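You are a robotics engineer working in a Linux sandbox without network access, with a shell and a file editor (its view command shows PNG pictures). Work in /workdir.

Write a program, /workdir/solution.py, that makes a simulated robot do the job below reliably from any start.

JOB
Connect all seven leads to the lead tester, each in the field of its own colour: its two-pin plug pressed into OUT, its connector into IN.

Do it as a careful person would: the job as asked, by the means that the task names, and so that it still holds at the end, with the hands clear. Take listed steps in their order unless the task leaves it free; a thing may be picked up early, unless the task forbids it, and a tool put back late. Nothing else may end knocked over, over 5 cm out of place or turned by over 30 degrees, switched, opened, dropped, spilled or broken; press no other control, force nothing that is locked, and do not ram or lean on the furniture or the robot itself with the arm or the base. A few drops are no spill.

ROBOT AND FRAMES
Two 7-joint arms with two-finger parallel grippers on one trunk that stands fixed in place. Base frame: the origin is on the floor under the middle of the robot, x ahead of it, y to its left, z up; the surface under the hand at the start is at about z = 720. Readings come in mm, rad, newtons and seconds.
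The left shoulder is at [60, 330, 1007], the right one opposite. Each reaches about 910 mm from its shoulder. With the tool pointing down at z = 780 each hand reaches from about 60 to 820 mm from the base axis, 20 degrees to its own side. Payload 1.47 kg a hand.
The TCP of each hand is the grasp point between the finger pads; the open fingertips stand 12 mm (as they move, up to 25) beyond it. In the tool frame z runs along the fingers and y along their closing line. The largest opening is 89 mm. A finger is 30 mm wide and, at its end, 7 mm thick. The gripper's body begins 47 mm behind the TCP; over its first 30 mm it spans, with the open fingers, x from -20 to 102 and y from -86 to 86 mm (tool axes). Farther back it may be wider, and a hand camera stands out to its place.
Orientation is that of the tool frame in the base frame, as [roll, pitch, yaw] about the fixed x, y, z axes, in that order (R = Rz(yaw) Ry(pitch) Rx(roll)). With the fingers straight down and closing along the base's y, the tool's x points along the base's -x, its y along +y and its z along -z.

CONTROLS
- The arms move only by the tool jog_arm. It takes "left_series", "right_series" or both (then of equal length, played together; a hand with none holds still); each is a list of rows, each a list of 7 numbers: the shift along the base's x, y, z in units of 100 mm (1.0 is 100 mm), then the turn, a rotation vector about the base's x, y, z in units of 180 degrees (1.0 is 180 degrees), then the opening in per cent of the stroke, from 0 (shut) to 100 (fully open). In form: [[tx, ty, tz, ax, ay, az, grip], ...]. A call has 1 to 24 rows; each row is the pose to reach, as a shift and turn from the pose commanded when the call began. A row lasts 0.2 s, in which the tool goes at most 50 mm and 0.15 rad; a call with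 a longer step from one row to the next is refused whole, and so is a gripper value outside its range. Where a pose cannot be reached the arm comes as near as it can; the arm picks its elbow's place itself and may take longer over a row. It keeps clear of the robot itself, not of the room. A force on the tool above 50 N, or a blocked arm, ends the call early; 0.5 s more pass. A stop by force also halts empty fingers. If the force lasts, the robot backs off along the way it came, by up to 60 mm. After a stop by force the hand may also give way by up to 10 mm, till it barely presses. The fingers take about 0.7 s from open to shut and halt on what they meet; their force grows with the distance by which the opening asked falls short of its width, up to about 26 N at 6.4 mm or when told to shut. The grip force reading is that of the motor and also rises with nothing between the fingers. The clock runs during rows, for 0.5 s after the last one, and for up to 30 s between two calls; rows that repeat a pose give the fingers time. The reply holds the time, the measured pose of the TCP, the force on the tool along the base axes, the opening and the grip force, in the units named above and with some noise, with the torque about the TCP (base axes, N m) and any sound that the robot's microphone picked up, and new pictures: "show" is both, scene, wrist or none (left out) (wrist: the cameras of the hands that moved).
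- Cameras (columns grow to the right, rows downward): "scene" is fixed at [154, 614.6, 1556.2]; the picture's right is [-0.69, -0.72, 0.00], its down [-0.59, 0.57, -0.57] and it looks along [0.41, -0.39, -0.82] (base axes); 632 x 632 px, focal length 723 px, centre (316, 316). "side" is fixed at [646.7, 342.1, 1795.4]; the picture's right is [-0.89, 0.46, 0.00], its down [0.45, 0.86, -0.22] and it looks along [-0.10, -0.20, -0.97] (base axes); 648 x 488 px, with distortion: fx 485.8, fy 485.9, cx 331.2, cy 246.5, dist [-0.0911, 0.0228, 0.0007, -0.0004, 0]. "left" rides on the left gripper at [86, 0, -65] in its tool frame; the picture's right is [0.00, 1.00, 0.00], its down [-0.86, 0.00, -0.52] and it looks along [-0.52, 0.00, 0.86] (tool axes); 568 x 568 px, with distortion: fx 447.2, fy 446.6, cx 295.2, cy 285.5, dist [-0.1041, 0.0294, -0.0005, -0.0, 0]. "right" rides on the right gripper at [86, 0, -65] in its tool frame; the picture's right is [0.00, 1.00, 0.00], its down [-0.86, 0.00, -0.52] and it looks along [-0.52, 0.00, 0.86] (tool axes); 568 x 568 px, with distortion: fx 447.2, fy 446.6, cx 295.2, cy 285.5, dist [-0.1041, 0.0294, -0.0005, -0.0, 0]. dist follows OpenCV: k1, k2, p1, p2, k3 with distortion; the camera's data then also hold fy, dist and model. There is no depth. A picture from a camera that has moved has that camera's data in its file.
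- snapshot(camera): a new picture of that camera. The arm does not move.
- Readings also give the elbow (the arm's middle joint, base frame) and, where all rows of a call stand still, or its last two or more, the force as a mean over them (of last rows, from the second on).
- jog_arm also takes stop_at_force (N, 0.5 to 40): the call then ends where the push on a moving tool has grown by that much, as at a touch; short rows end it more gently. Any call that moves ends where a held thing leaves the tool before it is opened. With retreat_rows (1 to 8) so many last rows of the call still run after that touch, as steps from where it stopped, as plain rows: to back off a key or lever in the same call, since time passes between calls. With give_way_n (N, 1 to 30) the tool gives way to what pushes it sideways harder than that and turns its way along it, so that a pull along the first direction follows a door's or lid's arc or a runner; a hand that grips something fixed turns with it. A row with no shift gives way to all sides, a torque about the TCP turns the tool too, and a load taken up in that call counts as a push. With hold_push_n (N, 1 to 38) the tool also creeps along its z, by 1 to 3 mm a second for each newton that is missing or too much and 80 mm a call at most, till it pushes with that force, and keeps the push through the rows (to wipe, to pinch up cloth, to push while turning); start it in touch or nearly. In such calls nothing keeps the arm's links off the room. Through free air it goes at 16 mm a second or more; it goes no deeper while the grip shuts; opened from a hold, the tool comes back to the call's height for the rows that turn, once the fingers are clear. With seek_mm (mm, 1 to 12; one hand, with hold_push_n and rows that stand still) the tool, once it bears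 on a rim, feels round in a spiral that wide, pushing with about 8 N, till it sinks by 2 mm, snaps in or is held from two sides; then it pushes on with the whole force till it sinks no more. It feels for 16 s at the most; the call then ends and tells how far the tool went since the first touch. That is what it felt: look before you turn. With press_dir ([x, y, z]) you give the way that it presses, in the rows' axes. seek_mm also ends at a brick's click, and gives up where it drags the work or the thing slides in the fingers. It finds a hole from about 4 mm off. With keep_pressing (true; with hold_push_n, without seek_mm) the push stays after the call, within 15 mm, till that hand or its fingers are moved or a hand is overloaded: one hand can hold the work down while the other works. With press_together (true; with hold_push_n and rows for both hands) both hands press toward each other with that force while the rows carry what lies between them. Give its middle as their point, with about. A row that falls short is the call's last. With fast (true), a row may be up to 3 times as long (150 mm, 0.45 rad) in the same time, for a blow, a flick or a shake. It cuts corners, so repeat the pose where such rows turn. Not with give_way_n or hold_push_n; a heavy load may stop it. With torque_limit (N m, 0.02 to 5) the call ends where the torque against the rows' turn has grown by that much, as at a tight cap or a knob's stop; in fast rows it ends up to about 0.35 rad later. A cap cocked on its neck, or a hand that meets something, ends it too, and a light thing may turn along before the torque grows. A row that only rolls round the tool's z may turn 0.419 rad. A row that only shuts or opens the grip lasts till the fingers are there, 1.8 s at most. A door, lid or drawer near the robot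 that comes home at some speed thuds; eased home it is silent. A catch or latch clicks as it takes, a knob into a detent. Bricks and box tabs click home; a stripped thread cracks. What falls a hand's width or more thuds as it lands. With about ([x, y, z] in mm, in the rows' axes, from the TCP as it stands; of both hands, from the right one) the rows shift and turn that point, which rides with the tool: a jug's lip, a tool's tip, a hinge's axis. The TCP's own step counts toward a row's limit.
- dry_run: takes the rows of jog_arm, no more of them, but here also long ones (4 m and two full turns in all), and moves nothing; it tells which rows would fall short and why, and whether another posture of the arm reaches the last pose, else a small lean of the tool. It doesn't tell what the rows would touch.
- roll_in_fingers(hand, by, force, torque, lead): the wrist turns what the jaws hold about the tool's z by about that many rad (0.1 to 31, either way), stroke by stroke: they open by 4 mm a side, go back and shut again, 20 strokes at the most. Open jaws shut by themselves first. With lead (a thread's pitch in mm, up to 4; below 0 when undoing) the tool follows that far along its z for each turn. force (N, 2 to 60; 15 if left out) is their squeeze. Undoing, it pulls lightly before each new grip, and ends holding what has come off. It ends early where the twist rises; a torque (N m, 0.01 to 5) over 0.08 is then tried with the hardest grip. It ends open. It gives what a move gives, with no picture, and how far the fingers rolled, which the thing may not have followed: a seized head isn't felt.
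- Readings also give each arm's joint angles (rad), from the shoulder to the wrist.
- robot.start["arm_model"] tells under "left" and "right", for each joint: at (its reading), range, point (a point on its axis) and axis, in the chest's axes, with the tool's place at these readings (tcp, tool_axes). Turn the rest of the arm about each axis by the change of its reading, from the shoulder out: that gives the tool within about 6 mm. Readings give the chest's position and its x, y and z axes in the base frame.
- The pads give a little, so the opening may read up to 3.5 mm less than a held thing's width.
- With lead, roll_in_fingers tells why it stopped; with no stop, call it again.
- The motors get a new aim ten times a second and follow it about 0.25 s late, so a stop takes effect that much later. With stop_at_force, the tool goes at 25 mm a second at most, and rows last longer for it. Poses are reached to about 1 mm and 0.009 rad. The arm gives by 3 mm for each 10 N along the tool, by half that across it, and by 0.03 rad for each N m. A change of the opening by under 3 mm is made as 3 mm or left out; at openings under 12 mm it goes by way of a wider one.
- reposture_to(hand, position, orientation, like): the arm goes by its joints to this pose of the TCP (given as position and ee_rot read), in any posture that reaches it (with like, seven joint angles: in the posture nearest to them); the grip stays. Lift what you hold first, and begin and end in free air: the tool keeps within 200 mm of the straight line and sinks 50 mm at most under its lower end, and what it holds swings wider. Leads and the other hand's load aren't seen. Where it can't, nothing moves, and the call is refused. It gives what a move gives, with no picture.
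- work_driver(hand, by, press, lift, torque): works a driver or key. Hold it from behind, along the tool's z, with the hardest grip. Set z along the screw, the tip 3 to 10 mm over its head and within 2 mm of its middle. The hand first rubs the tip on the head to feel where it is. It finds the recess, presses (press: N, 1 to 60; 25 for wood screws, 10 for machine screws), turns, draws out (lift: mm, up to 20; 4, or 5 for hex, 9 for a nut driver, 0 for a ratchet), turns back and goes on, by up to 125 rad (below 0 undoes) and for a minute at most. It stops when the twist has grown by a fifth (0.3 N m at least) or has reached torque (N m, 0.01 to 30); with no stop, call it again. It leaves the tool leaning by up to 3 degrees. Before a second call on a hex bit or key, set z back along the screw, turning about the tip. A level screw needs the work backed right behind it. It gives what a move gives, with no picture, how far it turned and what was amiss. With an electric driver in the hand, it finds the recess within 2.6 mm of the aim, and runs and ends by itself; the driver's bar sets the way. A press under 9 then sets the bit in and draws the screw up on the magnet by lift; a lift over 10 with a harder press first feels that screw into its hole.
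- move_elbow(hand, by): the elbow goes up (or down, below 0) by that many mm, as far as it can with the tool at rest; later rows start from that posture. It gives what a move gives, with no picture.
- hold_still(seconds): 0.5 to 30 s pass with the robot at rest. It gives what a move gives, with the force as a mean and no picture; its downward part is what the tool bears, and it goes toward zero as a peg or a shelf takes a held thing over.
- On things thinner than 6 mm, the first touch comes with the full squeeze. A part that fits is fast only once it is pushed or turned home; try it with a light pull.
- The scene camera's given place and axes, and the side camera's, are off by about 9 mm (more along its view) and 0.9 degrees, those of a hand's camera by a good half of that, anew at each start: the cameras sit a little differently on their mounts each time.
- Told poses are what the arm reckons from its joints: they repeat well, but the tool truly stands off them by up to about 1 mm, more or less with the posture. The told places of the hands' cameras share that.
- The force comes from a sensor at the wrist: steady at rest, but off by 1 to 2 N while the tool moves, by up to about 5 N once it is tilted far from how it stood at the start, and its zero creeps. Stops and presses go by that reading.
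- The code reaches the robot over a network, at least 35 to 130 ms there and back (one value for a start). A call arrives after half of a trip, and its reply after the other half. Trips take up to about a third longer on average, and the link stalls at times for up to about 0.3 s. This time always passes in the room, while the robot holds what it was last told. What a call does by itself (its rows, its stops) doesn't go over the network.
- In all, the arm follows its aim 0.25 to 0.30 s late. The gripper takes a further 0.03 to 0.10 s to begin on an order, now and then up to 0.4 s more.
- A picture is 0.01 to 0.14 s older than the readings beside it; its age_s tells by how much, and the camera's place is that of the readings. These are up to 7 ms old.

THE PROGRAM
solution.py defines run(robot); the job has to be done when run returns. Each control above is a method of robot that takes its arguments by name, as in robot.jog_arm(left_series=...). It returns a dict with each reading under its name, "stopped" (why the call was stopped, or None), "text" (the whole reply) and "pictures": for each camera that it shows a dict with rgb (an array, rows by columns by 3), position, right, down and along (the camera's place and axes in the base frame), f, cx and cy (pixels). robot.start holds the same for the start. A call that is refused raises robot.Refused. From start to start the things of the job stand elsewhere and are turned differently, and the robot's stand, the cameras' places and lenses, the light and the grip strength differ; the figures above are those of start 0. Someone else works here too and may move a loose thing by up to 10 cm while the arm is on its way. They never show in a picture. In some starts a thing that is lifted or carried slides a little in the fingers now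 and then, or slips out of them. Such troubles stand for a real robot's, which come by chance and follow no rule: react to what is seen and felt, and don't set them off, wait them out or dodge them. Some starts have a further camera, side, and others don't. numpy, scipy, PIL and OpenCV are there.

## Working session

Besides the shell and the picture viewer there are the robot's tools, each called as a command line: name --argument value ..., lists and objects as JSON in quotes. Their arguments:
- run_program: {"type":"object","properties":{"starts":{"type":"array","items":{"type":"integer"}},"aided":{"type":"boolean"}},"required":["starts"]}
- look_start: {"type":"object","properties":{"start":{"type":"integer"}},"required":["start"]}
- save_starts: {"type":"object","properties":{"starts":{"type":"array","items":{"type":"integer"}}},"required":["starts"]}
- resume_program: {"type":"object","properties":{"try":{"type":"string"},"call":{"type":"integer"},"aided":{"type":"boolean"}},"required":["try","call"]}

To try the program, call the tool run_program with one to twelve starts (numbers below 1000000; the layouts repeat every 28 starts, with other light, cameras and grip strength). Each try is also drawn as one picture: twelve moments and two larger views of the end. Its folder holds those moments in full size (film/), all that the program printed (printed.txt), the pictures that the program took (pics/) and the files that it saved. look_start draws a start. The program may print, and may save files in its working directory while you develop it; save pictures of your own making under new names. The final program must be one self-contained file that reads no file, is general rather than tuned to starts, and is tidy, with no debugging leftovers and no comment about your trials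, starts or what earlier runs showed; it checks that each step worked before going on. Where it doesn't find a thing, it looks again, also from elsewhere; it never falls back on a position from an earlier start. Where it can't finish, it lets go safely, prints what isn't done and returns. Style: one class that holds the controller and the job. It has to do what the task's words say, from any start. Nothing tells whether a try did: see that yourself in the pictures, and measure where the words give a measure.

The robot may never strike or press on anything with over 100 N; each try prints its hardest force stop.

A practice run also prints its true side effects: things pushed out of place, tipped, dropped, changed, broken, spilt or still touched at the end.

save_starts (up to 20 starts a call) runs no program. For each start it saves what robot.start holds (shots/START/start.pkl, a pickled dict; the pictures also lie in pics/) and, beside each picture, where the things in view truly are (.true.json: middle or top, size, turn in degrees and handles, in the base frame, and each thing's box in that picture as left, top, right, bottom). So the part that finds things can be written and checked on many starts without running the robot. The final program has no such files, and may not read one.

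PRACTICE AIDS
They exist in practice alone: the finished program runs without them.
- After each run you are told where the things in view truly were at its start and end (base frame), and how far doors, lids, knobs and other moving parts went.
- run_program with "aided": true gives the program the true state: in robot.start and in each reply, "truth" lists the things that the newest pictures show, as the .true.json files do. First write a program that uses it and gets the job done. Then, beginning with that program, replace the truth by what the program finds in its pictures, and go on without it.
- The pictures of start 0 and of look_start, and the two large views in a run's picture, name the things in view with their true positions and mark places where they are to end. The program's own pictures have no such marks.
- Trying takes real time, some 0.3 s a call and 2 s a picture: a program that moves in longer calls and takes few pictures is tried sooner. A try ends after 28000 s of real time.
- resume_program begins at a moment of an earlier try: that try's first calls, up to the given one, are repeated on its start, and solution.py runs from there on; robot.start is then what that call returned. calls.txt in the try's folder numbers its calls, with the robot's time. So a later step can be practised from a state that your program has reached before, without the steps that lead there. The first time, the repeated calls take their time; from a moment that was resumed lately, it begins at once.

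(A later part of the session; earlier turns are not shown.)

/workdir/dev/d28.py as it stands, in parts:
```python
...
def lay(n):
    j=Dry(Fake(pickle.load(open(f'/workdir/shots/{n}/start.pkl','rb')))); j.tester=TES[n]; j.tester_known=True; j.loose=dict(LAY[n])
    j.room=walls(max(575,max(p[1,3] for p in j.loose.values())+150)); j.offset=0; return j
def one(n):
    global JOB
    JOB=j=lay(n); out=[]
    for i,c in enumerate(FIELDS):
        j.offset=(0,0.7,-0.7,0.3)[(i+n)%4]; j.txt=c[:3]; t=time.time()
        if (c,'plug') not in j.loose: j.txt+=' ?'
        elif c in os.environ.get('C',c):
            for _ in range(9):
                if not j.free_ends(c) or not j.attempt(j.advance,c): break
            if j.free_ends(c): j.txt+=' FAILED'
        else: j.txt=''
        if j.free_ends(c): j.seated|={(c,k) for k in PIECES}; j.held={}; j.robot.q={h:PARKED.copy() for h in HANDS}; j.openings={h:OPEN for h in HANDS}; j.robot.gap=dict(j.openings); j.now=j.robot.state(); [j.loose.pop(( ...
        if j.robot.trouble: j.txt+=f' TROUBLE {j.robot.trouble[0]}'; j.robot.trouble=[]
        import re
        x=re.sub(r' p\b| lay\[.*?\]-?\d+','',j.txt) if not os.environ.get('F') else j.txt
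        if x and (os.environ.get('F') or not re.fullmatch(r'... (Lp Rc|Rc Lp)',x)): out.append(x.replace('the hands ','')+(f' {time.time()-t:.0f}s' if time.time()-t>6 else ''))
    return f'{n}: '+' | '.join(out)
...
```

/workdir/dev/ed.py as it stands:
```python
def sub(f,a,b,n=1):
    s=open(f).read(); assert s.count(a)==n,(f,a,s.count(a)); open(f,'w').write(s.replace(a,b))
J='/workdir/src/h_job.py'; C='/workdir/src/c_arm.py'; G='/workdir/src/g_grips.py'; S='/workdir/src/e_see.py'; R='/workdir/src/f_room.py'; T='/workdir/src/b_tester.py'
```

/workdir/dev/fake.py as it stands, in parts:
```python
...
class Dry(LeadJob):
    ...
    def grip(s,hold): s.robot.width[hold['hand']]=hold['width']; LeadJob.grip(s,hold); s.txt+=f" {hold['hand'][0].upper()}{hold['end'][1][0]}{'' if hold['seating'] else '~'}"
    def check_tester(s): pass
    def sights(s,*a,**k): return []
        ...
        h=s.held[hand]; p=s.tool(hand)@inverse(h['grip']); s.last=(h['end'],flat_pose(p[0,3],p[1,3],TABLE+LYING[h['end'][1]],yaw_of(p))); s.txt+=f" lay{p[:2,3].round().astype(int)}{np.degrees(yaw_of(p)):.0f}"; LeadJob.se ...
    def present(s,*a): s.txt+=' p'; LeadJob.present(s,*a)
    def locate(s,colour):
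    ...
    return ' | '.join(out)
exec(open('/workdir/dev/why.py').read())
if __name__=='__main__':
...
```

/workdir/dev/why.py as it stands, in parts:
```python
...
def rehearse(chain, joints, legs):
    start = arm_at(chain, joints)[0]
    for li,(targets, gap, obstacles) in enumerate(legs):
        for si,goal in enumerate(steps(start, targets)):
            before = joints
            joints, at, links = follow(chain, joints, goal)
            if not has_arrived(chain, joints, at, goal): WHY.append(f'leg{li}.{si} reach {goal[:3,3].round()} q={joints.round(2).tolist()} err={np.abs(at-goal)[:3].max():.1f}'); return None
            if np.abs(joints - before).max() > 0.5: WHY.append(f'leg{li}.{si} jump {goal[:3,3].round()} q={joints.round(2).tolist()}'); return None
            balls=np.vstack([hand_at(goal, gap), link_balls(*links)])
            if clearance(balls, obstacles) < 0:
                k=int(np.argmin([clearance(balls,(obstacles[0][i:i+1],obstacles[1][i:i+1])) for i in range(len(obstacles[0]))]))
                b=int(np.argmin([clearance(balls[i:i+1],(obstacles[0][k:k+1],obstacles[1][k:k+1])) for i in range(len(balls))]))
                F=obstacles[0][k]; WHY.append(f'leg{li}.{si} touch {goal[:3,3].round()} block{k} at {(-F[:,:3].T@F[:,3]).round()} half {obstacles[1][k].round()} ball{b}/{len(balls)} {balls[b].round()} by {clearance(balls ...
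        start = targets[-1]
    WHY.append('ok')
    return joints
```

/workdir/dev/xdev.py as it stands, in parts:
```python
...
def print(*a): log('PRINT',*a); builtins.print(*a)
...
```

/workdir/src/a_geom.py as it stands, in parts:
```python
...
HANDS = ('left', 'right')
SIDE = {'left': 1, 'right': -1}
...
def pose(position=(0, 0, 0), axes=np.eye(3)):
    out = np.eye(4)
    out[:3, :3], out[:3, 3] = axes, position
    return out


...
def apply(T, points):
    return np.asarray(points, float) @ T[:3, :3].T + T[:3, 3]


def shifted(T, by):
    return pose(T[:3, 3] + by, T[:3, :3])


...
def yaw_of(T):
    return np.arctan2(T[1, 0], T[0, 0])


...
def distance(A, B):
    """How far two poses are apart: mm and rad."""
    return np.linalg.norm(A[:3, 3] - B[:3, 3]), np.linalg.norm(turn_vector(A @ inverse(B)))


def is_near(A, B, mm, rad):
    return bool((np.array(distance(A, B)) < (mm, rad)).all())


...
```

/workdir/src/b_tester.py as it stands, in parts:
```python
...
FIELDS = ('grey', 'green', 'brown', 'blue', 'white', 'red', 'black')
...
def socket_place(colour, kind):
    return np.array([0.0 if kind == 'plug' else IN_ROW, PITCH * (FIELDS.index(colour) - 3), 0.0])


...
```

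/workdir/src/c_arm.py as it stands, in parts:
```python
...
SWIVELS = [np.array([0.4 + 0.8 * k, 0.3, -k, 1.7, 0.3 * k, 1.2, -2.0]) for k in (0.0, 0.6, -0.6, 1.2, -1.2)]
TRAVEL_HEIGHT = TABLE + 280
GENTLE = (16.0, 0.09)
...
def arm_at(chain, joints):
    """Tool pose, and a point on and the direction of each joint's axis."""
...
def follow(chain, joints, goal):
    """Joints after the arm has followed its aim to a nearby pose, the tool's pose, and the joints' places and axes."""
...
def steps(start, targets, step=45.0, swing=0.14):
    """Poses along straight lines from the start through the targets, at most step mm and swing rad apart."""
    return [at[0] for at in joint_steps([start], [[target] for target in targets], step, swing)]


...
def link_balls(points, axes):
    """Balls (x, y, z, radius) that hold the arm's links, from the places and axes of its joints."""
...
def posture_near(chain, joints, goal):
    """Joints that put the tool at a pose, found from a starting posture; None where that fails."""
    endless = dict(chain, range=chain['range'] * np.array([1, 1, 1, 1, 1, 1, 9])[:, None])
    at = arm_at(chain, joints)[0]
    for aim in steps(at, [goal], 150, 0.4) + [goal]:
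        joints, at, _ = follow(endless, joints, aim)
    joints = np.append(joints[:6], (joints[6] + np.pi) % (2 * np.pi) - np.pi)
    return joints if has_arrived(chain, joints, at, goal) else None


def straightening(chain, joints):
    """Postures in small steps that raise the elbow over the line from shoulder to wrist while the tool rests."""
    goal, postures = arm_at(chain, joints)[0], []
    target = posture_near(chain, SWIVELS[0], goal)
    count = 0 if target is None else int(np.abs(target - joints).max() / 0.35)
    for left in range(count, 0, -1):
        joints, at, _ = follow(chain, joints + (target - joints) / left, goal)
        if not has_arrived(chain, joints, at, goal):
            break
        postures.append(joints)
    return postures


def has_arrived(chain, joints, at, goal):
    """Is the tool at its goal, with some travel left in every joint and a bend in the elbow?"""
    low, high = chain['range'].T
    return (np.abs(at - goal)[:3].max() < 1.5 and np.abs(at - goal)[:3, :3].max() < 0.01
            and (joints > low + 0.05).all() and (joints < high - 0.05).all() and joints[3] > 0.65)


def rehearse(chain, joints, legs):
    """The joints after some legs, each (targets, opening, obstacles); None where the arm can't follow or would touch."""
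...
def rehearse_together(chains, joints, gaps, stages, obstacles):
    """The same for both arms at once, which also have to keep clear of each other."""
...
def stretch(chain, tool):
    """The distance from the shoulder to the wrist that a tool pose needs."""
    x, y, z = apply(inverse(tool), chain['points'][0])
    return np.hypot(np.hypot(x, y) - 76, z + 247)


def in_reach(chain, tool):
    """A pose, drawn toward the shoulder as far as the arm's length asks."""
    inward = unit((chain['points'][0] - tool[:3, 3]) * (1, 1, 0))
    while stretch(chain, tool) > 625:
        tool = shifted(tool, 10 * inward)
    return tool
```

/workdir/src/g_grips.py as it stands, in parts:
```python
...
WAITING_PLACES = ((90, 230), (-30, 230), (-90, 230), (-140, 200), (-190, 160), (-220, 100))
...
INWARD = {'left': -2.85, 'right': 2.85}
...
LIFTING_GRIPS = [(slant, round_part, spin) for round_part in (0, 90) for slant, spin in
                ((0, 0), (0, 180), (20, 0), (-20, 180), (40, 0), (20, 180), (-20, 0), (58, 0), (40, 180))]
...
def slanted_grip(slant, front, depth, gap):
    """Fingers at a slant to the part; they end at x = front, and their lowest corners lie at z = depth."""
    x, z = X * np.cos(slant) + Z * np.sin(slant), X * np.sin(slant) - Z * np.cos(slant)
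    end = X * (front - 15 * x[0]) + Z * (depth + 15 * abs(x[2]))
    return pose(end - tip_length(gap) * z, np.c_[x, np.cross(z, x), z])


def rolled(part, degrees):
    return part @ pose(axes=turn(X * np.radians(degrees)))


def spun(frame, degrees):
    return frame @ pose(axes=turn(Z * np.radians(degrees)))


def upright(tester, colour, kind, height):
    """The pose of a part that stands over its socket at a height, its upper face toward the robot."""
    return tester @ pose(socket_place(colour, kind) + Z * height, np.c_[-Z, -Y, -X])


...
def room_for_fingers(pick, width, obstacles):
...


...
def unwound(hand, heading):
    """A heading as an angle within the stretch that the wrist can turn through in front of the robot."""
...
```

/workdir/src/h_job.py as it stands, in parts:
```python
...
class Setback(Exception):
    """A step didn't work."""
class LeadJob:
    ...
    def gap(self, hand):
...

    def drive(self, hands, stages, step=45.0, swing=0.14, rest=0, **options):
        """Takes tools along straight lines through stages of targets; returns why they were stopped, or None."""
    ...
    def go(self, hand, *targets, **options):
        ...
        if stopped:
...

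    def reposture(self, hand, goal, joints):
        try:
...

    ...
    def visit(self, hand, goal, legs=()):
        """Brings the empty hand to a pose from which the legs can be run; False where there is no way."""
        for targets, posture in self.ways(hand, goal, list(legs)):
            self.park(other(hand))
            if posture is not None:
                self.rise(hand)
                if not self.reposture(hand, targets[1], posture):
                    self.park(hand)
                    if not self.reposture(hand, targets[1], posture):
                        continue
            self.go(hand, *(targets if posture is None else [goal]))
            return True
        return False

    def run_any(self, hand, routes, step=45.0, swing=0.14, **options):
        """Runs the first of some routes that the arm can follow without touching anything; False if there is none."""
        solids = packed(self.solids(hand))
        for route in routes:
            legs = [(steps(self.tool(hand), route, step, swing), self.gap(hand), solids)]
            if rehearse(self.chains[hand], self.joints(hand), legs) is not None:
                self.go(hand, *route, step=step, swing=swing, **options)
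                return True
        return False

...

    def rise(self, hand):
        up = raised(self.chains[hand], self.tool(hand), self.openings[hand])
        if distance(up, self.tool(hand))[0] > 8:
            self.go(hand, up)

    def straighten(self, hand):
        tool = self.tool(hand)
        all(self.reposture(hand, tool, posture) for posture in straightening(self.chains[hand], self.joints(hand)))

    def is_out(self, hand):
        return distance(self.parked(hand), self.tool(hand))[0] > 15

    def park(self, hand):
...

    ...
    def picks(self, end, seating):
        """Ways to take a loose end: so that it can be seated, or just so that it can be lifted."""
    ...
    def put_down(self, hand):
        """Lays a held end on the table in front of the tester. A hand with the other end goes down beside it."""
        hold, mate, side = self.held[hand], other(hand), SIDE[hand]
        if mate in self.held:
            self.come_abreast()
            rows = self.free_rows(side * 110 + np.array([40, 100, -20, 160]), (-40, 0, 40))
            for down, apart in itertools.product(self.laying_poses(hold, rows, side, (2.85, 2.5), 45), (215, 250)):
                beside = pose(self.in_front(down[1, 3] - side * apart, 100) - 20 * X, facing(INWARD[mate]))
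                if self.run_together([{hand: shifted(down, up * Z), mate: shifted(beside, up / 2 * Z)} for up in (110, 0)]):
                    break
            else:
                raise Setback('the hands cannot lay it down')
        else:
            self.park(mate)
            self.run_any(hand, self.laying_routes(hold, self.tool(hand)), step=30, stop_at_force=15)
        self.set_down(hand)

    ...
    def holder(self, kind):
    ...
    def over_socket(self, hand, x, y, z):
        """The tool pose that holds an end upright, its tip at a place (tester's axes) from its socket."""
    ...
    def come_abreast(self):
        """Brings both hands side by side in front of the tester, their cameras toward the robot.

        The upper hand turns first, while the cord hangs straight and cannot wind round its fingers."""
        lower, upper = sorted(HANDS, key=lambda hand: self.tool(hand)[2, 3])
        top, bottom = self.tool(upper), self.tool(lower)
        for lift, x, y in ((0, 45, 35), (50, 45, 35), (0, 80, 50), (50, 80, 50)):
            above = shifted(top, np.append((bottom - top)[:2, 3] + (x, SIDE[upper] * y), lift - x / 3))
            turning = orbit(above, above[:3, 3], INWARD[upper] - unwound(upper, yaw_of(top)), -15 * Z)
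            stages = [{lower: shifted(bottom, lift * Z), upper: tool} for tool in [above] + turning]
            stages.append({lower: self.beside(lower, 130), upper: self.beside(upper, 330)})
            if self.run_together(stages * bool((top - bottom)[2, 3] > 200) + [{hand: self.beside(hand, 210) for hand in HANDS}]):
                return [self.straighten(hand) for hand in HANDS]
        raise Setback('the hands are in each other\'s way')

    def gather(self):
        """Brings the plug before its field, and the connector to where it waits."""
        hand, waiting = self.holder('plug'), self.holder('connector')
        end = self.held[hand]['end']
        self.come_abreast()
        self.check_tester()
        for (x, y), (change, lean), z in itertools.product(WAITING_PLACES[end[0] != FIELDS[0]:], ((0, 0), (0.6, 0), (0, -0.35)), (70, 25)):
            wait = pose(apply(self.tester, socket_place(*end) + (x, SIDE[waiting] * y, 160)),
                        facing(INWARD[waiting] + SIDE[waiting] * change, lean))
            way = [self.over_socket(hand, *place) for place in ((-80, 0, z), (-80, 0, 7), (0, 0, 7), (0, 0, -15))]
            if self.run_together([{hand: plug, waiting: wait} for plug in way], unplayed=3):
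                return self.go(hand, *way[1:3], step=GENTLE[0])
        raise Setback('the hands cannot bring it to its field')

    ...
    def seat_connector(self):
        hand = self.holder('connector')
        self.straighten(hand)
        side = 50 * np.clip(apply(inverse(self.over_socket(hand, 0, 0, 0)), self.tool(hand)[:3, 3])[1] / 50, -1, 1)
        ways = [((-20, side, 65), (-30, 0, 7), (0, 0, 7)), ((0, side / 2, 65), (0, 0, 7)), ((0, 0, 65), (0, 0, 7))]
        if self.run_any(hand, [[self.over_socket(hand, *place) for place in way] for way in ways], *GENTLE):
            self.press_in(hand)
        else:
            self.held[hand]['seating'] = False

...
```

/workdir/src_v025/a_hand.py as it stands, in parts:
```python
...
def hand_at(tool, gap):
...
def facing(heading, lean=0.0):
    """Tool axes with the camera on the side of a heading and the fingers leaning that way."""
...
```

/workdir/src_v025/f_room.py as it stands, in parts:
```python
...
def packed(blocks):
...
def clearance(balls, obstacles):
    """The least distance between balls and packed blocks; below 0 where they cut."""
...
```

```bash
cd /workdir && python3 - <<'E'
exec(open('dev/ed.py').read())
s=open(C).read(); i=s.index('def straightening'); j=s.index('def has_arrived')
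s=s[:i]+'''def swivelling(chain, joints, swivel, obstacles):
    """Postures in small steps that swing the elbow toward that of another posture while the tool rests."""
    goal, postures = arm_at(chain, joints)[0], []
    target = posture_near(chain, swivel, goal)
    count = 0 if target is None else int(np.abs(target - joints).max() / 0.35)
    for left in range(count, 0, -1):
        joints, at, links = follow(chain, joints + (target - joints) / left, goal)
        if not has_arrived(chain, joints, at, goal) or clearance(link_balls(*links), obstacles) < 0:
            break
        postures.append(joints)
    return postures


'''+s[j:]
open(C,'w').write(s)
s=open(J).read()
def between(a,b,new):
    global s
    i=s.index(a); j=s.index(b,i); s=s[:i]+new+s[j:]
between('    def run_any(','    def rise(','''    def swivels(self, hand):
        """The ways in which an arm may swing its elbow, each a list of postures."""
        chain, solids = self.chains[hand], packed(self.solids(hand))
        return filter(None, (swivelling(chain, self.joints(hand), swivel, solids) for swivel in SWIVELS))

    def swivel(self, hand, postures):
        tool = self.tool(hand)
        return all(self.reposture(hand, tool, posture) for posture in postures)

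    def run_any(self, hand, routes, step=45.0, swing=0.14, **options):
        """Runs the first of some routes that the arm can follow without touching anything; False if there is none."""
        solids, routes = packed(self.solids(hand)), list(routes)
        for postures in itertools.chain([[]], self.swivels(hand)):
            for route in routes:
                legs = [(steps(self.tool(hand), route, step, swing), self.gap(hand), solids)]
                if rehearse(self.chains[hand], [self.joints(hand), *postures][-1], legs) is not None and self.swivel(hand, postures):
                    self.go(hand, *route, step=step, swing=swing, **options)
                    return True
        return False

    def run_together(self, stages, unplayed=0):
        """Moves both hands through stages, each a target for each hand, if the arms can; the last ones are only rehearsed."""
        stages = [[stage[hand] for hand in HANDS] for stage in stages]
        for mover, postures in itertools.chain([('left', [])], ((hand, way) for hand in HANDS for way in self.swivels(hand))):
            joints = [[self.joints(hand), *postures * (hand == mover)][-1] for hand in HANDS]
            if (rehearse_together([self.chains[hand] for hand in HANDS], joints, (28, 28), stages, self.solids(None))
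                    and self.swivel(mover, postures)):
                stopped = self.drive(HANDS, stages[:len(stages) - unplayed], *GENTLE, stop_at_force=12)
                if stopped:
                    raise Setback(stopped)
                return True
        return False

''')
between('    def straighten(','    def is_out(','''    def straighten(self, hand):
        """Raises the elbow over the line from the shoulder to the wrist."""
        self.swivel(hand, swivelling(self.chains[hand], self.joints(hand), SWIVELS[0], packed(self.solids(hand))))

''')
s=s.replace('''            self.park(hand)
            self.straighten(holder)
''','''            self.park(hand)
''').replace('''        hand = self.holder('connector')
        self.straighten(hand)
''','''        hand = self.holder('connector')
''').replace('(2.85, 2.5), 45)','(2.85, 2.5, 2.2), 45)').replace("((0, 45, 35), (50, 45, 35), (0, 80, 50), (50, 80, 50))","((0, 45, 35), (50, 45, 35), (0, 80, 50), (50, 80, 90))")
s=s.replace('''                return [self.straighten(hand) for hand in HANDS]
''','''                self.straighten(lower)
                return self.straighten(upper)
''')
open(J,'w').write(s)
sub(C,"and joints[3] > 0.65)","and joints[3] > 0.65 and abs(joints[5]) > 0.12)")
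sub(C,"with some travel left in every joint and a bend in the elbow?","with some travel left in every joint and a bend in the elbow and the wrist?")
E
sed -i "s/if (c,'plug') not in j.loose: j.txt+=' ?'/if (c,'plug') not in j.loose: j.txt=''/" dev/d28.py; time OMP_NUM_THREADS=1 python3 dev/d28.py 2>&1 | sed -E 's/... Lp~ Rc downL Lp( \| |$)//g' | cut -c1-330
```

```text
0: bla Rp Lc
1: red Lp Rc [cannot bring it to its field] FAILED 10s | bla Rp Lc downL Lc
2: bla Rp Lc
3: bla Rp Lc
4: bro Rp~ Lc downR Rp | bla Rp Lc
5: blu Lp~ Rc downL Lp [cannot bring it to its field] FAILED 8s | whi Rc Lp [cannot bring it to its field] FAILED 8s | red Lp~ Rc downL Lp [cannot bring it to its field] FAILED 9s | bla Lp~ Rc downL Lp [cannot bring it to its field] FAILED 10s
6: red Lp Rc [cannot bring it to its field] FAILED 8s | bla Rc Lp [cannot bring it to its field] FAILED 10s
7: 
8: bla Rp Lc
9: bla Rp Lc
10: bro Lp~ Rc downL [cannot lay it down] FAILED 14s | bla Rp Lc
11: bla Rp Lc
12: bla Rp~ Lc downR Rp
13: bla Rp Lc
14: bla Rp Lc
15: whi Rc Lp [cannot bring it to its field] FAILED 8s | red Lp~ Rc downL Lp TROUBLE (173, 'left', array([553., 215., 952.]), [2.3, 0.14, -2.29, 2.41, -1.46, -0.15, -1.66]) | bla Rc Lp [cannot bring it to its field] FAILED 10s
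16: red [cannot get at it] FAILED | bla Rp Lc
17: bla Rp Lc
18: red Lp~ Rc downL [cannot lay it down] FAILED 14s | bla Rp Lc
19: red Lp~ Rc downL Lp [cannot bring it to its field] FAILED 9s | bla Rc Lp [cannot bring it to its field] FAILED 9s
20: bla Rp Lc downL Lc
21: whi Rc Lp [cannot bring it to its field] FAILED 8s | red Lp~ Rc downL Lp [cannot bring it to its field] FAILED 9s | bla Rc~ Lp [cannot bring it to its field] FAILED 9s
22: whi Rc Lp [cannot bring it to its field] FAILED 8s | bla Rp Lc downL pull Rp Lc FAILED 6s
23: bro Lp~ Rc~ downL Lp [cannot bring it to its field] FAILED 10s | blu Lp~ Rc~ downL Lp [cannot bring it to its field] FAILED 11s | whi Rc~ Lp [cannot bring it to its field] FAILED 12s | red [cannot get at it] FAILED | bla Rc~ Lp [cannot bring it to its field] FAILED 14s
24: blu Lp~ Rc downL Lp [cannot bring it to its field] FAILED 9s | whi Rc Lp [cannot bring it to its field] FAILED 9s | red Lp Rc [cannot bring it to its field] FAILED 9s | bla Rc Lp [cannot bring it to its field] FAILED 10s
25: red Lp~ Rc downL Lp [cannot bring it to its field] FAILED 10s | bla Rc Lp [cannot bring it to its field] FAILED 9s
26: bla Rp Lc
27: bla Rp Lc downL Lc
real	3m52.722s
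user	7m41.897s
sys	0m0.127s
```

```bash
cd /workdir && cat > dev/k14.py <<'E'
exec(open('/workdir/dev/d28.py').read().split("if __name__")[0])
np.set_printoptions(precision=2,suppress=True,linewidth=200)
print('range',lay(0).chains['left']['range'].T)
print([ (n,TES[n][:2,3].round().astype(int).tolist(),round(np.degrees(yaw_of(TES[n])))) for n in range(28)])
for n,c in ((5,'red'),(24,'white'),(23,'white')):
    j=lay(n); ch=j.chains['left']
    for slant in (48,60):
        g=slanted_grip(np.radians(slant),7,-10,28)
        for x,z in ((-80,70),(0,0)):
            T=shifted(upright(j.tester,c,'plug',27)@g,j.tester[:3,:3]@(x,0,z)); print(n,c,slant,x,'stretch',round(stretch(ch,T)))
            if x: continue
            for sw in SWIVELS:
                q=posture_near(ch,sw,T)
                if q is not None: print('    ',q,'elbow',arm_at(ch,q)[1][3].round(),'clear',round(clearance(link_balls(*arm_at(ch,q)[1:]),packed(j.room))))
E
python3 dev/k14.py
```

```text
Traceback (most recent call last):
  File "/workdir/dev/k14.py", line 1, in <module>
    exec(open('/workdir/dev/d28.py').read().split("if __name__")[0])
    ~~~~^^^^^^^^^^^^^^^^^^^^^^^^^^^^^^^^^^^^^^^^^^^^^^^^^^^^^^^^^^^^
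  File "<string>", line 2
    exec(open('/workdir/dev/fake.py').read().split("
                                                   ^
SyntaxError: unterminated string literal (detected at line 2)
```

```bash
cd /workdir && sed -i '1s/.*/exec(open("\/workdir\/dev\/d28.py").read().split("\\nif __name__")[0])/' dev/k14.py && python3 dev/k14.py
```

```text
range [[-3.05 -2.02 -3.05 -0.05 -3.05 -1.66 -3.05]
 [ 3.05  2.06  3.05  3.16  3.05  3.11  3.05]]
[(0, [587, 146], 8), (1, [550, 172], 12), (2, [557, 87], -2), (3, [666, 33], 0), (4, [624, -9], 4), (5, [606, 74], -16), (6, [601, 113], -4), (7, [609, 64], 4), (8, [571, 48], 0), (9, [592, 120], 8), (10, [593, 66], 6), (11, [552, 47], 8), (12, [601, 78], 12), (13, [543, 81], 12), (14, [564, 84], 8), (15, [602, 114], -6), (16, [575, 75], 16), (17, [636, 37], 4), (18, [561, 115], 6), (19, [605, 117], -4), (20, [577, 7], -10), (21, [644, 94], -14), (22, [572, 88], -10), (23, [676, 287], -28), (24, [591, 67], -16), (25, [640, 84], -6), (26, [601, -28], 0), (27, [623, 46], -2)]
5 red 48 -80 stretch 276
5 red 48 0 stretch 359
     [ 0.74  0.51 -0.64  2.31 -0.71 -0.46 -2.36] elbow [ 214.  231. 1242.] clear 155
     [ 0.36  0.42 -0.12  2.38 -0.14 -0.39 -3.  ] elbow [ 220.  276. 1253.] clear 165
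     [ 0.79  0.54 -0.71  2.29 -0.78 -0.48 -2.27] elbow [ 214.  222. 1238.] clear 149
     [ 0.01  0.45  0.37  2.36  0.41 -0.41  2.7 ] elbow [ 231.  309. 1250.] clear 142
5 red 60 -80 stretch 317
5 red 60 0 stretch 390
     [-0.45  0.5   0.65  2.14 -1.21  0.2  -2.21] elbow [ 233.  378. 1244.] clear 79
24 white 48 -80 stretch 269
24 white 48 0 stretch 351
     [ 1.01  0.51 -0.75  2.37 -0.54 -0.43 -2.37] elbow [ 184.  199. 1243.] clear 111
     [ 0.91  0.47 -0.6   2.39 -0.35 -0.41 -2.59] elbow [ 188.  213. 1249.] clear 123
     [-0.24  0.44  0.55  2.12 -2.17  0.19 -1.13] elbow [ 228.  343. 1253.] clear 110
24 white 60 -80 stretch 309
24 white 60 0 stretch 382
     [-0.32  0.46  0.64  2.16 -1.29  0.23 -2.01] elbow [ 229.  354. 1251.] clear 99
23 white 48 -80 stretch 360
23 white 48 0 stretch 422
     [ 0.13  0.5  -0.18  1.97  1.57  0.41  1.22] elbow [ 245.  316. 1240.] clear 110
23 white 60 -80 stretch 393
23 white 60 0 stretch 451
     [-0.41  0.53  0.4   2.    0.39  0.23  2.19] elbow [ 241.  386. 1236.] clear 69
     [-0.01  0.5  -0.02  1.95  0.85  0.34  1.87] elbow [ 246.  332. 1240.] clear 130
     [-0.73  0.63  0.69  2.01 -0.26  0.21  2.67] elbow [ 236.  442. 1220.] clear 3
     [ 0.32  0.54 -0.39  1.92  1.11  0.47  1.73] elbow [ 248.  288. 1234.] clear 130
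```

```bash
cd /workdir && python3 - <<'E'
exec(open('dev/ed.py').read())
s=open(C).read(); i=s.index('def swivelling'); j=s.index('def has_arrived')
s=s[:i]+'''def gliding(chain, joints, target, gap, obstacles):
    """Small steps of the joints to a posture, with the tool on a straight line; None where that fails or would touch."""
    start, goal, postures = arm_at(chain, joints)[0], arm_at(chain, target)[0], []
    count = int(max(np.abs(target - joints).max() / 0.35, distance(start, goal)[0] / 60)) + 1
    for done in range(count):
        before, aim = joints, between(start, goal, (done + 1) / count)
        joints, at, links = follow(chain, joints + (target - joints) / (count - done), aim)
        if (not is_near(at, aim, 15, 0.15) or np.abs(joints - before).max() > 0.6
                or clearance(np.vstack([hand_at(at, gap), link_balls(*links)]), obstacles) < 0):
            return None
        postures.append(joints)
    return postures


'''+s[j:]
open(C,'w').write(s)
sub(C,"and joints[3] > 0.65 and abs(joints[5]) > 0.12)","and joints[3] > 0.65)")
sub(C,"with some travel left in every joint and a bend in the elbow and the wrist?","with some travel left in every joint and a bend in the elbow?")
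sub(C,'''            before = joints
            joints, at, links = follow(chain, joints, goal)
            if (not has_arrived(chain, joints, at, goal) or np.abs(joints - before).max() > 0.5
                    or clearance(np.vstack([hand_at(goal, gap), link_balls(*links)]), obstacles) < 0):
                return None
        start = targets[-1]
''','''            before, most = joints, 0.1 + np.dot(distance(at, goal), (1 / 120, 2.5))
            joints, at, links = follow(chain, joints, goal)
            if (not has_arrived(chain, joints, at, goal) or np.abs(joints - before).max() > min(most, 0.5)
                    or clearance(np.vstack([hand_at(goal, gap), link_balls(*links)]), obstacles) < 0):
                return None
''')
sub(C,'''    start = arm_at(chain, joints)[0]
    for targets, gap, obstacles in legs:
        for goal in steps(start, targets):''','''    at = arm_at(chain, joints)[0]
    for targets, gap, obstacles in legs:
        for goal in steps(at, targets):''')
sub(C,'''TRAVEL_HEIGHT =''','''LEANING = [np.array([0.4 + 0.8 * k, 0.45, -k, 2.2, -k, -0.3, -2.4]) for k in (0.6, 1.0, 0.2, -0.6)]
TRAVEL_HEIGHT =''')
w='/workdir/dev/why.py'
sub(w,"    start = arm_at(chain, joints)[0]","    at = arm_at(chain, joints)[0]"); sub(w,"steps(start, targets)","steps(at, targets)"); sub(w,"before = joints","before, most = joints, 0.1 + np.dot(distance(at, goal), (1 / 120, 2.5))"); sub(w,".max() > 0.5:",".max() > min(most,0.5):"); sub(w,"        start = targets[-1]\n","")
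s=open(J).read()
def between(a,b,new):
    global s
    i=s.index(a); j=s.index(b,i); s=s[:i]+new+s[j:]
between('    def swivels(','    def rise(','''    def glide(self, hand, target):
        """Takes an arm to a posture by its joints, with the tool on a straight line; False where it can't."""
        chain = self.chains[hand]
        postures = gliding(chain, self.joints(hand), target, self.gap(hand), packed(self.solids(hand)))
        return bool(postures) and all(self.reposture(hand, arm_at(chain, posture)[0], posture) for posture in postures)

    def run_any(self, hand, routes, step=45.0, swing=0.14, beyond=(), **options):
        """Runs the first of some routes that the arm can follow without touching anything; False if there is none.

        The arm must be able to go on through the poses beyond. If need be, it takes another posture on the first leg."""
        chain, solids, routes = self.chains[hand], packed(self.solids(hand)), list(routes)
        for seed, route in itertools.product([None] + SWIVELS + LEANING, routes):
            joints = self.joints(hand) if seed is None else posture_near(chain, seed, route[0])
            if joints is None:
                continue
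            legs = [(steps(arm_at(chain, joints)[0], [*route, *beyond], step, swing), self.gap(hand), solids)]
            if rehearse(chain, joints, legs) is not None and (seed is None or self.glide(hand, joints)):
                self.go(hand, *route, step=step, swing=swing, **options)
                return True
        return False

    def run_together(self, stages):
        """Moves both hands through stages, each a target for each hand, if the arms can."""
        stages = [[stage[hand] for hand in HANDS] for stage in stages]
        if not rehearse_together([self.chains[hand] for hand in HANDS], [self.joints(hand) for hand in HANDS], (28, 28),
                                 stages, self.solids(None)):
            return False
        stopped = self.drive(HANDS, stages, *GENTLE, stop_at_force=12)
        if stopped:
            raise Setback(stopped)
        return True

''')
between('    def straighten(','    def is_out(','''    def straighten(self, hand):
        """Raises the elbow over the line from the shoulder to the wrist; the tool keeps its pose."""
        target = posture_near(self.chains[hand], SWIVELS[0], self.tool(hand))
        if target is not None and np.abs(target - self.joints(hand)).max() > 0.35:
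            self.glide(hand, target)

''')
between('        for (x, y), (change, lean), z in itertools.product(WAITING','    def check_tester(','''        way = [self.over_socket(hand, *place) for place in ((-70, 0, 60), (-70, 0, 7), (0, 0, 7), (0, 0, -15))]
        above = pose(way[0][:3, 3] + (-10, 0, 60), facing(INWARD[hand]))
        for (x, y), (change, lean) in itertools.product(WAITING_PLACES[end[0] != FIELDS[0]:], ((0, 0), (0.6, 0), (0, -0.35))):
            wait = pose(apply(self.tester, socket_place(*end) + (x, SIDE[waiting] * y, 160)),
                        facing(INWARD[waiting] + SIDE[waiting] * change, lean))
            if (self.run_together([{hand: above, waiting: wait}])
                    and self.run_any(hand, [way[:3], way[1:3]], *GENTLE, beyond=way[3:])):
                return
        raise Setback('the hands cannot bring it to its field')

''')
s=s.replace('''for way in ways], *GENTLE):''','''for way in ways], *GENTLE,
                        beyond=[self.over_socket(hand, 0, 0, -12)]):''')
open(J,'w').write(s)
sub('/workdir/dev/fake.py',"    def present(s,*a)","    def glide(s,hand,t):\n        r=LeadJob.glide(s,hand,t); s.txt+=(' g'+hand[0])*r*bool(os.environ.get('F')); return r\n    def present(s,*a)")
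E
time OMP_NUM_THREADS=1 python3 dev/d28.py 2>&1 | sed -E 's/... Lp~ Rc downL Lp( \| |$)//g' | cut -c1-330
```

```text
0: bla Rp Lc [cannot bring it to its field] FAILED
1: bla Rp Lc [cannot bring it to its field] FAILED
2: bla Rp Lc [cannot bring it to its field] FAILED
3: red Lp~ Rc downL [cannot lay it down] FAILED | bla Rp Lc [cannot bring it to its field] FAILED
4: bro Rp~ Lc downR Rp | bla Rp Lc
5: bla Lp~ Rc downL Lp TROUBLE (291, 'left', array([589., 229., 952.]), [-1.05, 0.1, 1.01, 2.35, -1.36, -0.11, -2.07])
6: bla Rc Lp [cannot bring it to its field] FAILED
7: 
8: bla Rp Lc
9: bla Rp Lc [cannot bring it to its field] FAILED
10: bro Lp~ Rc downL [cannot lay it down] FAILED | bla Rp Lc
11: bla Rp Lc
12: bla Rp~ Lc downR Rp
13: bla Rp Lc
14: bla Rp Lc
15: 
16: red [cannot get at it] FAILED | bla Rp Lc
17: bla Rp Lc
18: red Lp~ Rc downL [cannot lay it down] FAILED | bla Rp Lc [cannot bring it to its field] FAILED
19: 
20: bla Rp Lc
21: bla Rc~ Lp downR Lc
22: bla Rp Lc [cannot bring it to its field] FAILED
23: bro Lp~ Rc~ downL Lp [cannot bring it to its field] FAILED | blu Lp~ Rc~ downL Lp [cannot bring it to its field] FAILED | whi Rc~ Lp [cannot bring it to its field] FAILED | red [cannot get at it] FAILED | bla Rc~ Lp [cannot bring it to its field] FAILED
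24: bla Rc Lp TROUBLE (227, 'left', array([581., 219., 951.]), [-1.24, 0.09, 1.26, 2.41, -1.06, -0.08, -2.33])
25: 
26: bla Rp Lc
27: bla Rp Lc [cannot bring it to its field] FAILED
real	2m5.688s
user	3m51.676s
sys	0m0.250s
```

```bash
cd /workdir && (C=black V=3 OMP_NUM_THREADS=1 python3 dev/d28.py 0 6 22 27; C=red V=200 python3 dev/d28.py 3 | awk 'NR%12==1' | head -8;  C=red V=3 python3 dev/d28.py 16 ) 2>&1 | cut -c1-230 | grep -v "^ *$" | head -60
```

```text
0: bla Rp Lc [cannot bring it to its field]
     leg0.0 reach [482. 419. 934.] q=[0.15, -0.09, -0.36, 2.24, -0.04, 0.99, -3.03] err=0.0
     leg0.0 reach [466. 247. 943.] q=[0.95, 1.06, 0.02, 0.49, -0.01, 1.59, -1.89] err=5.1
     leg0.0 reach [494. 466. 934.] q=[0.14, -0.22, -0.44, 2.46, -0.16, 0.58, -3.04] err=0.0
 FAILED
6: bla Rc Lp [cannot bring it to its field]
     leg0.0 touch [401.  33. 839.] block18 at [ 388.  -94. 1184.] half [84. 69. 75.] ball240/251 [ 320.   26. 1072.   50.] by -2.3
     leg0.8 jump [526. 262. 889.] q=[-0.81, -0.13, 0.83, 2.68, -0.67, -0.15, -2.43]
     leg0.7 jump [525. 262. 853.] q=[-0.22, 0.06, 0.18, 2.5, -1.51, -0.03, -1.65]
 FAILED
22: bla Rp Lc [cannot bring it to its field]
     leg0.0 reach [566. 394. 934.] q=[0.14, 0.17, -0.28, 1.94, 0.05, 1.04, -3.02] err=0.0
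     leg0.0 reach [488. 218. 943.] q=[0.84, 1.01, 0.21, 0.59, -0.17, 1.55, -1.89] err=0.1
     leg0.0 reach [591. 435. 935.] q=[0.13, 0.08, -0.32, 2.16, -0.02, 0.58, -3.02] err=0.0
 FAILED
27: bla Rp Lc [cannot bring it to its field]
     leg0.0 reach [591. 394. 935.] q=[0.1, 0.25, -0.24, 1.83, 0.07, 1.07, -3.02] err=0.0
     leg0.0 reach [529. 193. 944.] q=[0.85, 1.1, -0.07, 0.42, 0.06, 1.62, -2.02] err=2.7
     leg0.0 reach [529. 193. 944.] q=[0.85, 1.1, -0.07, 0.42, 0.06, 1.62, -2.02] err=2.7
 FAILED
3: red Lp~ Rc downL [cannot lay it down]
     leg0.0 reach [416. 142. 915.] q=[0.47, -0.09, 0.06, 2.28, -0.11, 1.05, -3.04] err=0.0
     leg0.0 reach [416. 161. 915.] q=[1.1, -0.14, -0.58, 2.31, -0.21, 1.06, -3.0] err=0.1
     leg0.0 jump [417. 139. 916.] q=[1.06, -0.18, -0.56, 2.36, -0.12, 0.94, -2.98]
     leg0.0 reach [419. 150. 917.] q=[0.46, -0.16, 0.01, 2.37, 0.0, 0.94, -3.01] err=0.1
16: red [cannot get at it]
 FAILED
```

```bash
cd /workdir && python3 - <<'E'
exec(open('dev/ed.py').read())
sub(J,"above = pose(way[0][:3, 3] + (-10, 0, 60), facing(INWARD[hand]))","above = in_reach(self.chains[hand], pose(way[0][:3, 3] + (-10, 0, 60), facing(INWARD[hand])))")
sub(J,"""        way = [self.over_socket(hand, *place) for place in ((-70, 0, 60), (-70, 0, 7), (0, 0, 7), (0, 0, -15))]
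        above = in_reach(self.chains[hand], pose(way[0][:3, 3] + (-10, 0, 60), facing(INWARD[hand])))""","""        front, low, over, near, home = (self.over_socket(hand, *place) for place in
                                        ((-70, 0, 60), (-70, 0, 7), (0, 0, 45), (0, 0, 7), (0, 0, -15)))
        above = in_reach(self.chains[hand], pose(front[:3, 3] + (-10, 0, 60), facing(INWARD[hand])))""")
sub(J,"[way[:3], way[1:3]], *GENTLE, beyond=way[3:])","[[front, low, near], [over, near]], *GENTLE, beyond=[home])")
sub(J,"""                if self.run_together([{hand: shifted(down, up * Z), mate: shifted(beside, up / 2 * Z)} for up in (110, 0)]):
""","""                halfway = pose(down[:3, 3] + 150 * Z, facing((unwound(hand, yaw_of(down)) + INWARD[hand]) / 2))
                if self.run_together([{hand: tool, mate: shifted(beside, up * Z)}
                                      for tool, up in ((halfway, 80), (shifted(down, 90 * Z), 40), (down, 0))]):
""")
E
time OMP_NUM_THREADS=1 python3 dev/d28.py 0 1 2 3 5 6 9 10 18 22 24 27 2>&1 | sed -E 's/... Lp~ Rc downL Lp( \| |$)//g' | cut -c1-330
cat > /tmp/a.py <<'E'
exec(open("/workdir/dev/d28.py").read().split("\nif __name__")[0])
for n in (16,23,21):
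    j=lay(n)
    for e,p in j.loose.items():
        if e[0] in ('red','black'): print(n,e,p[:3,3],round(np.degrees(yaw_of(p))),len(j.picks(e,True)),len(j.picks(e,False)))
E
python3 /tmp/a.py
```

```text
0: bla Rp Lc
1: bla Rp Lc
2: bla Rp Lc
3: bla Rp Lc
5: 
6: 
9: bla Rp Lc
10: bla Rp Lc
18: bla Rp Lc
22: red Lp~ Rc downL Lp TROUBLE (193, 'left', array([531., 193., 994.]), [2.96, 0.3, -2.57, 2.66, 0.44, 0.02, -3.05]) | bla Rp Lc
24: bla Rc Lp TROUBLE (228, 'left', array([581., 219., 951.]), [-1.24, 0.09, 1.26, 2.41, -1.06, -0.08, -2.33])
27: bla Rp Lc
16 ('red', 'plug') [825.  212.  727.5] -101 0 0
16 ('red', 'connector') [877. 204. 727.] -101 0 0
16 ('black', 'plug') [ 606.  -171.   727.5] 88 3 80
16 ('black', 'connector') [ 658. -175.  727.] 88 4 118
23 ('red', 'plug') [731.  385.  727.5] -118 0 0
23 ('red', 'connector') [778. 362. 727.] -118 0 0
23 ('black', 'plug') [ 604.  -165.   727.5] 90 0 100
23 ('black', 'connector') [ 656. -167.  727.] 90 0 137
21 ('red', 'plug') [801.  332.  727.5] -92 0 14
21 ('red', 'connector') [853. 331. 727.] -92 0 2
21 ('black', 'plug') [ 703.  -153.   727.5] 86 0 74
21 ('black', 'connector') [ 755. -159.  727.] 86 0 69
real	0m51.260s
user	1m36.646s
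sys	0m0.125s
```

```bash
cd /workdir && cat > /tmp/a.py <<'E'
exec(open("/workdir/dev/d28.py").read().split("\nif __name__")[0])
j=lay(16); end=('red','plug'); kind='plug'; part=j.loose[end]; solids=packed(j.solids(None,end)); out=[]
for (slant,rp,spin),roll,skew,face in itertools.product(LIFTING_GRIPS[:9],(15,-15,20,-20),(0,15,-15,25,-25),(0,180)):
    width,half=28,7.5
    askew=rolled(spun(rolled(part,face),skew),roll)
    best=None
    for depth in np.arange(-half-3,half,1.0):
        pick=askew@spun(slanted_grip(np.radians(slant),7+max(20-abs(slant),0)/4,depth,width),spin)
        if pick[2,2]<-0.45 and room_for_fingers(pick,width,solids)>0.9: best=depth; break
    if pick[2,2]<-0.45: out.append((round(stretch(j.chains['left'],pick)),slant,spin,roll,skew,best,round(half-4-14*np.sin(np.radians(abs(roll))),1)))
for o in sorted(out)[:60:3]: print(o)
E
python3 /tmp/a.py
```

```text
(587, 40, 0, 20, 25, np.float64(2.5), np.float64(-1.3))
(589, 20, 180, 20, 25, np.float64(2.5), np.float64(-1.3))
(598, -20, 0, 20, -15, np.float64(2.5), np.float64(-1.3))
(601, 20, 180, 20, 15, np.float64(2.5), np.float64(-1.3))
(605, 58, 0, 20, 25, np.float64(3.5), np.float64(-1.3))
(608, -20, 0, 15, -25, np.float64(0.5), np.float64(-0.1))
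(611, 0, 180, 20, 0, np.float64(2.5), np.float64(-1.3))
(612, 40, 0, 20, 15, np.float64(2.5), np.float64(-1.3))
(615, -20, 180, 20, 0, np.float64(2.5), np.float64(-1.3))
(617, -20, 0, 15, -15, np.float64(0.5), np.float64(-0.1))
(617, 0, 180, 20, 25, np.float64(2.5), np.float64(-1.3))
(620, 20, 180, 15, 15, np.float64(0.5), np.float64(-0.1))
(624, 20, 0, 20, 0, np.float64(2.5), np.float64(-1.3))
(629, 40, 180, 15, 15, np.float64(0.5), np.float64(-0.1))
(632, 0, 0, 15, 15, np.float64(0.5), np.float64(-0.1))
(635, -20, 180, 15, 0, np.float64(0.5), np.float64(-0.1))
(635, 0, 180, 15, -15, np.float64(0.5), np.float64(-0.1))
(640, -20, 180, 20, 15, np.float64(2.5), np.float64(-1.3))
(640, 58, 0, 20, 15, np.float64(3.5), np.float64(-1.3))
(653, 58, 0, 15, 15, np.float64(0.5), np.float64(-0.1))
```

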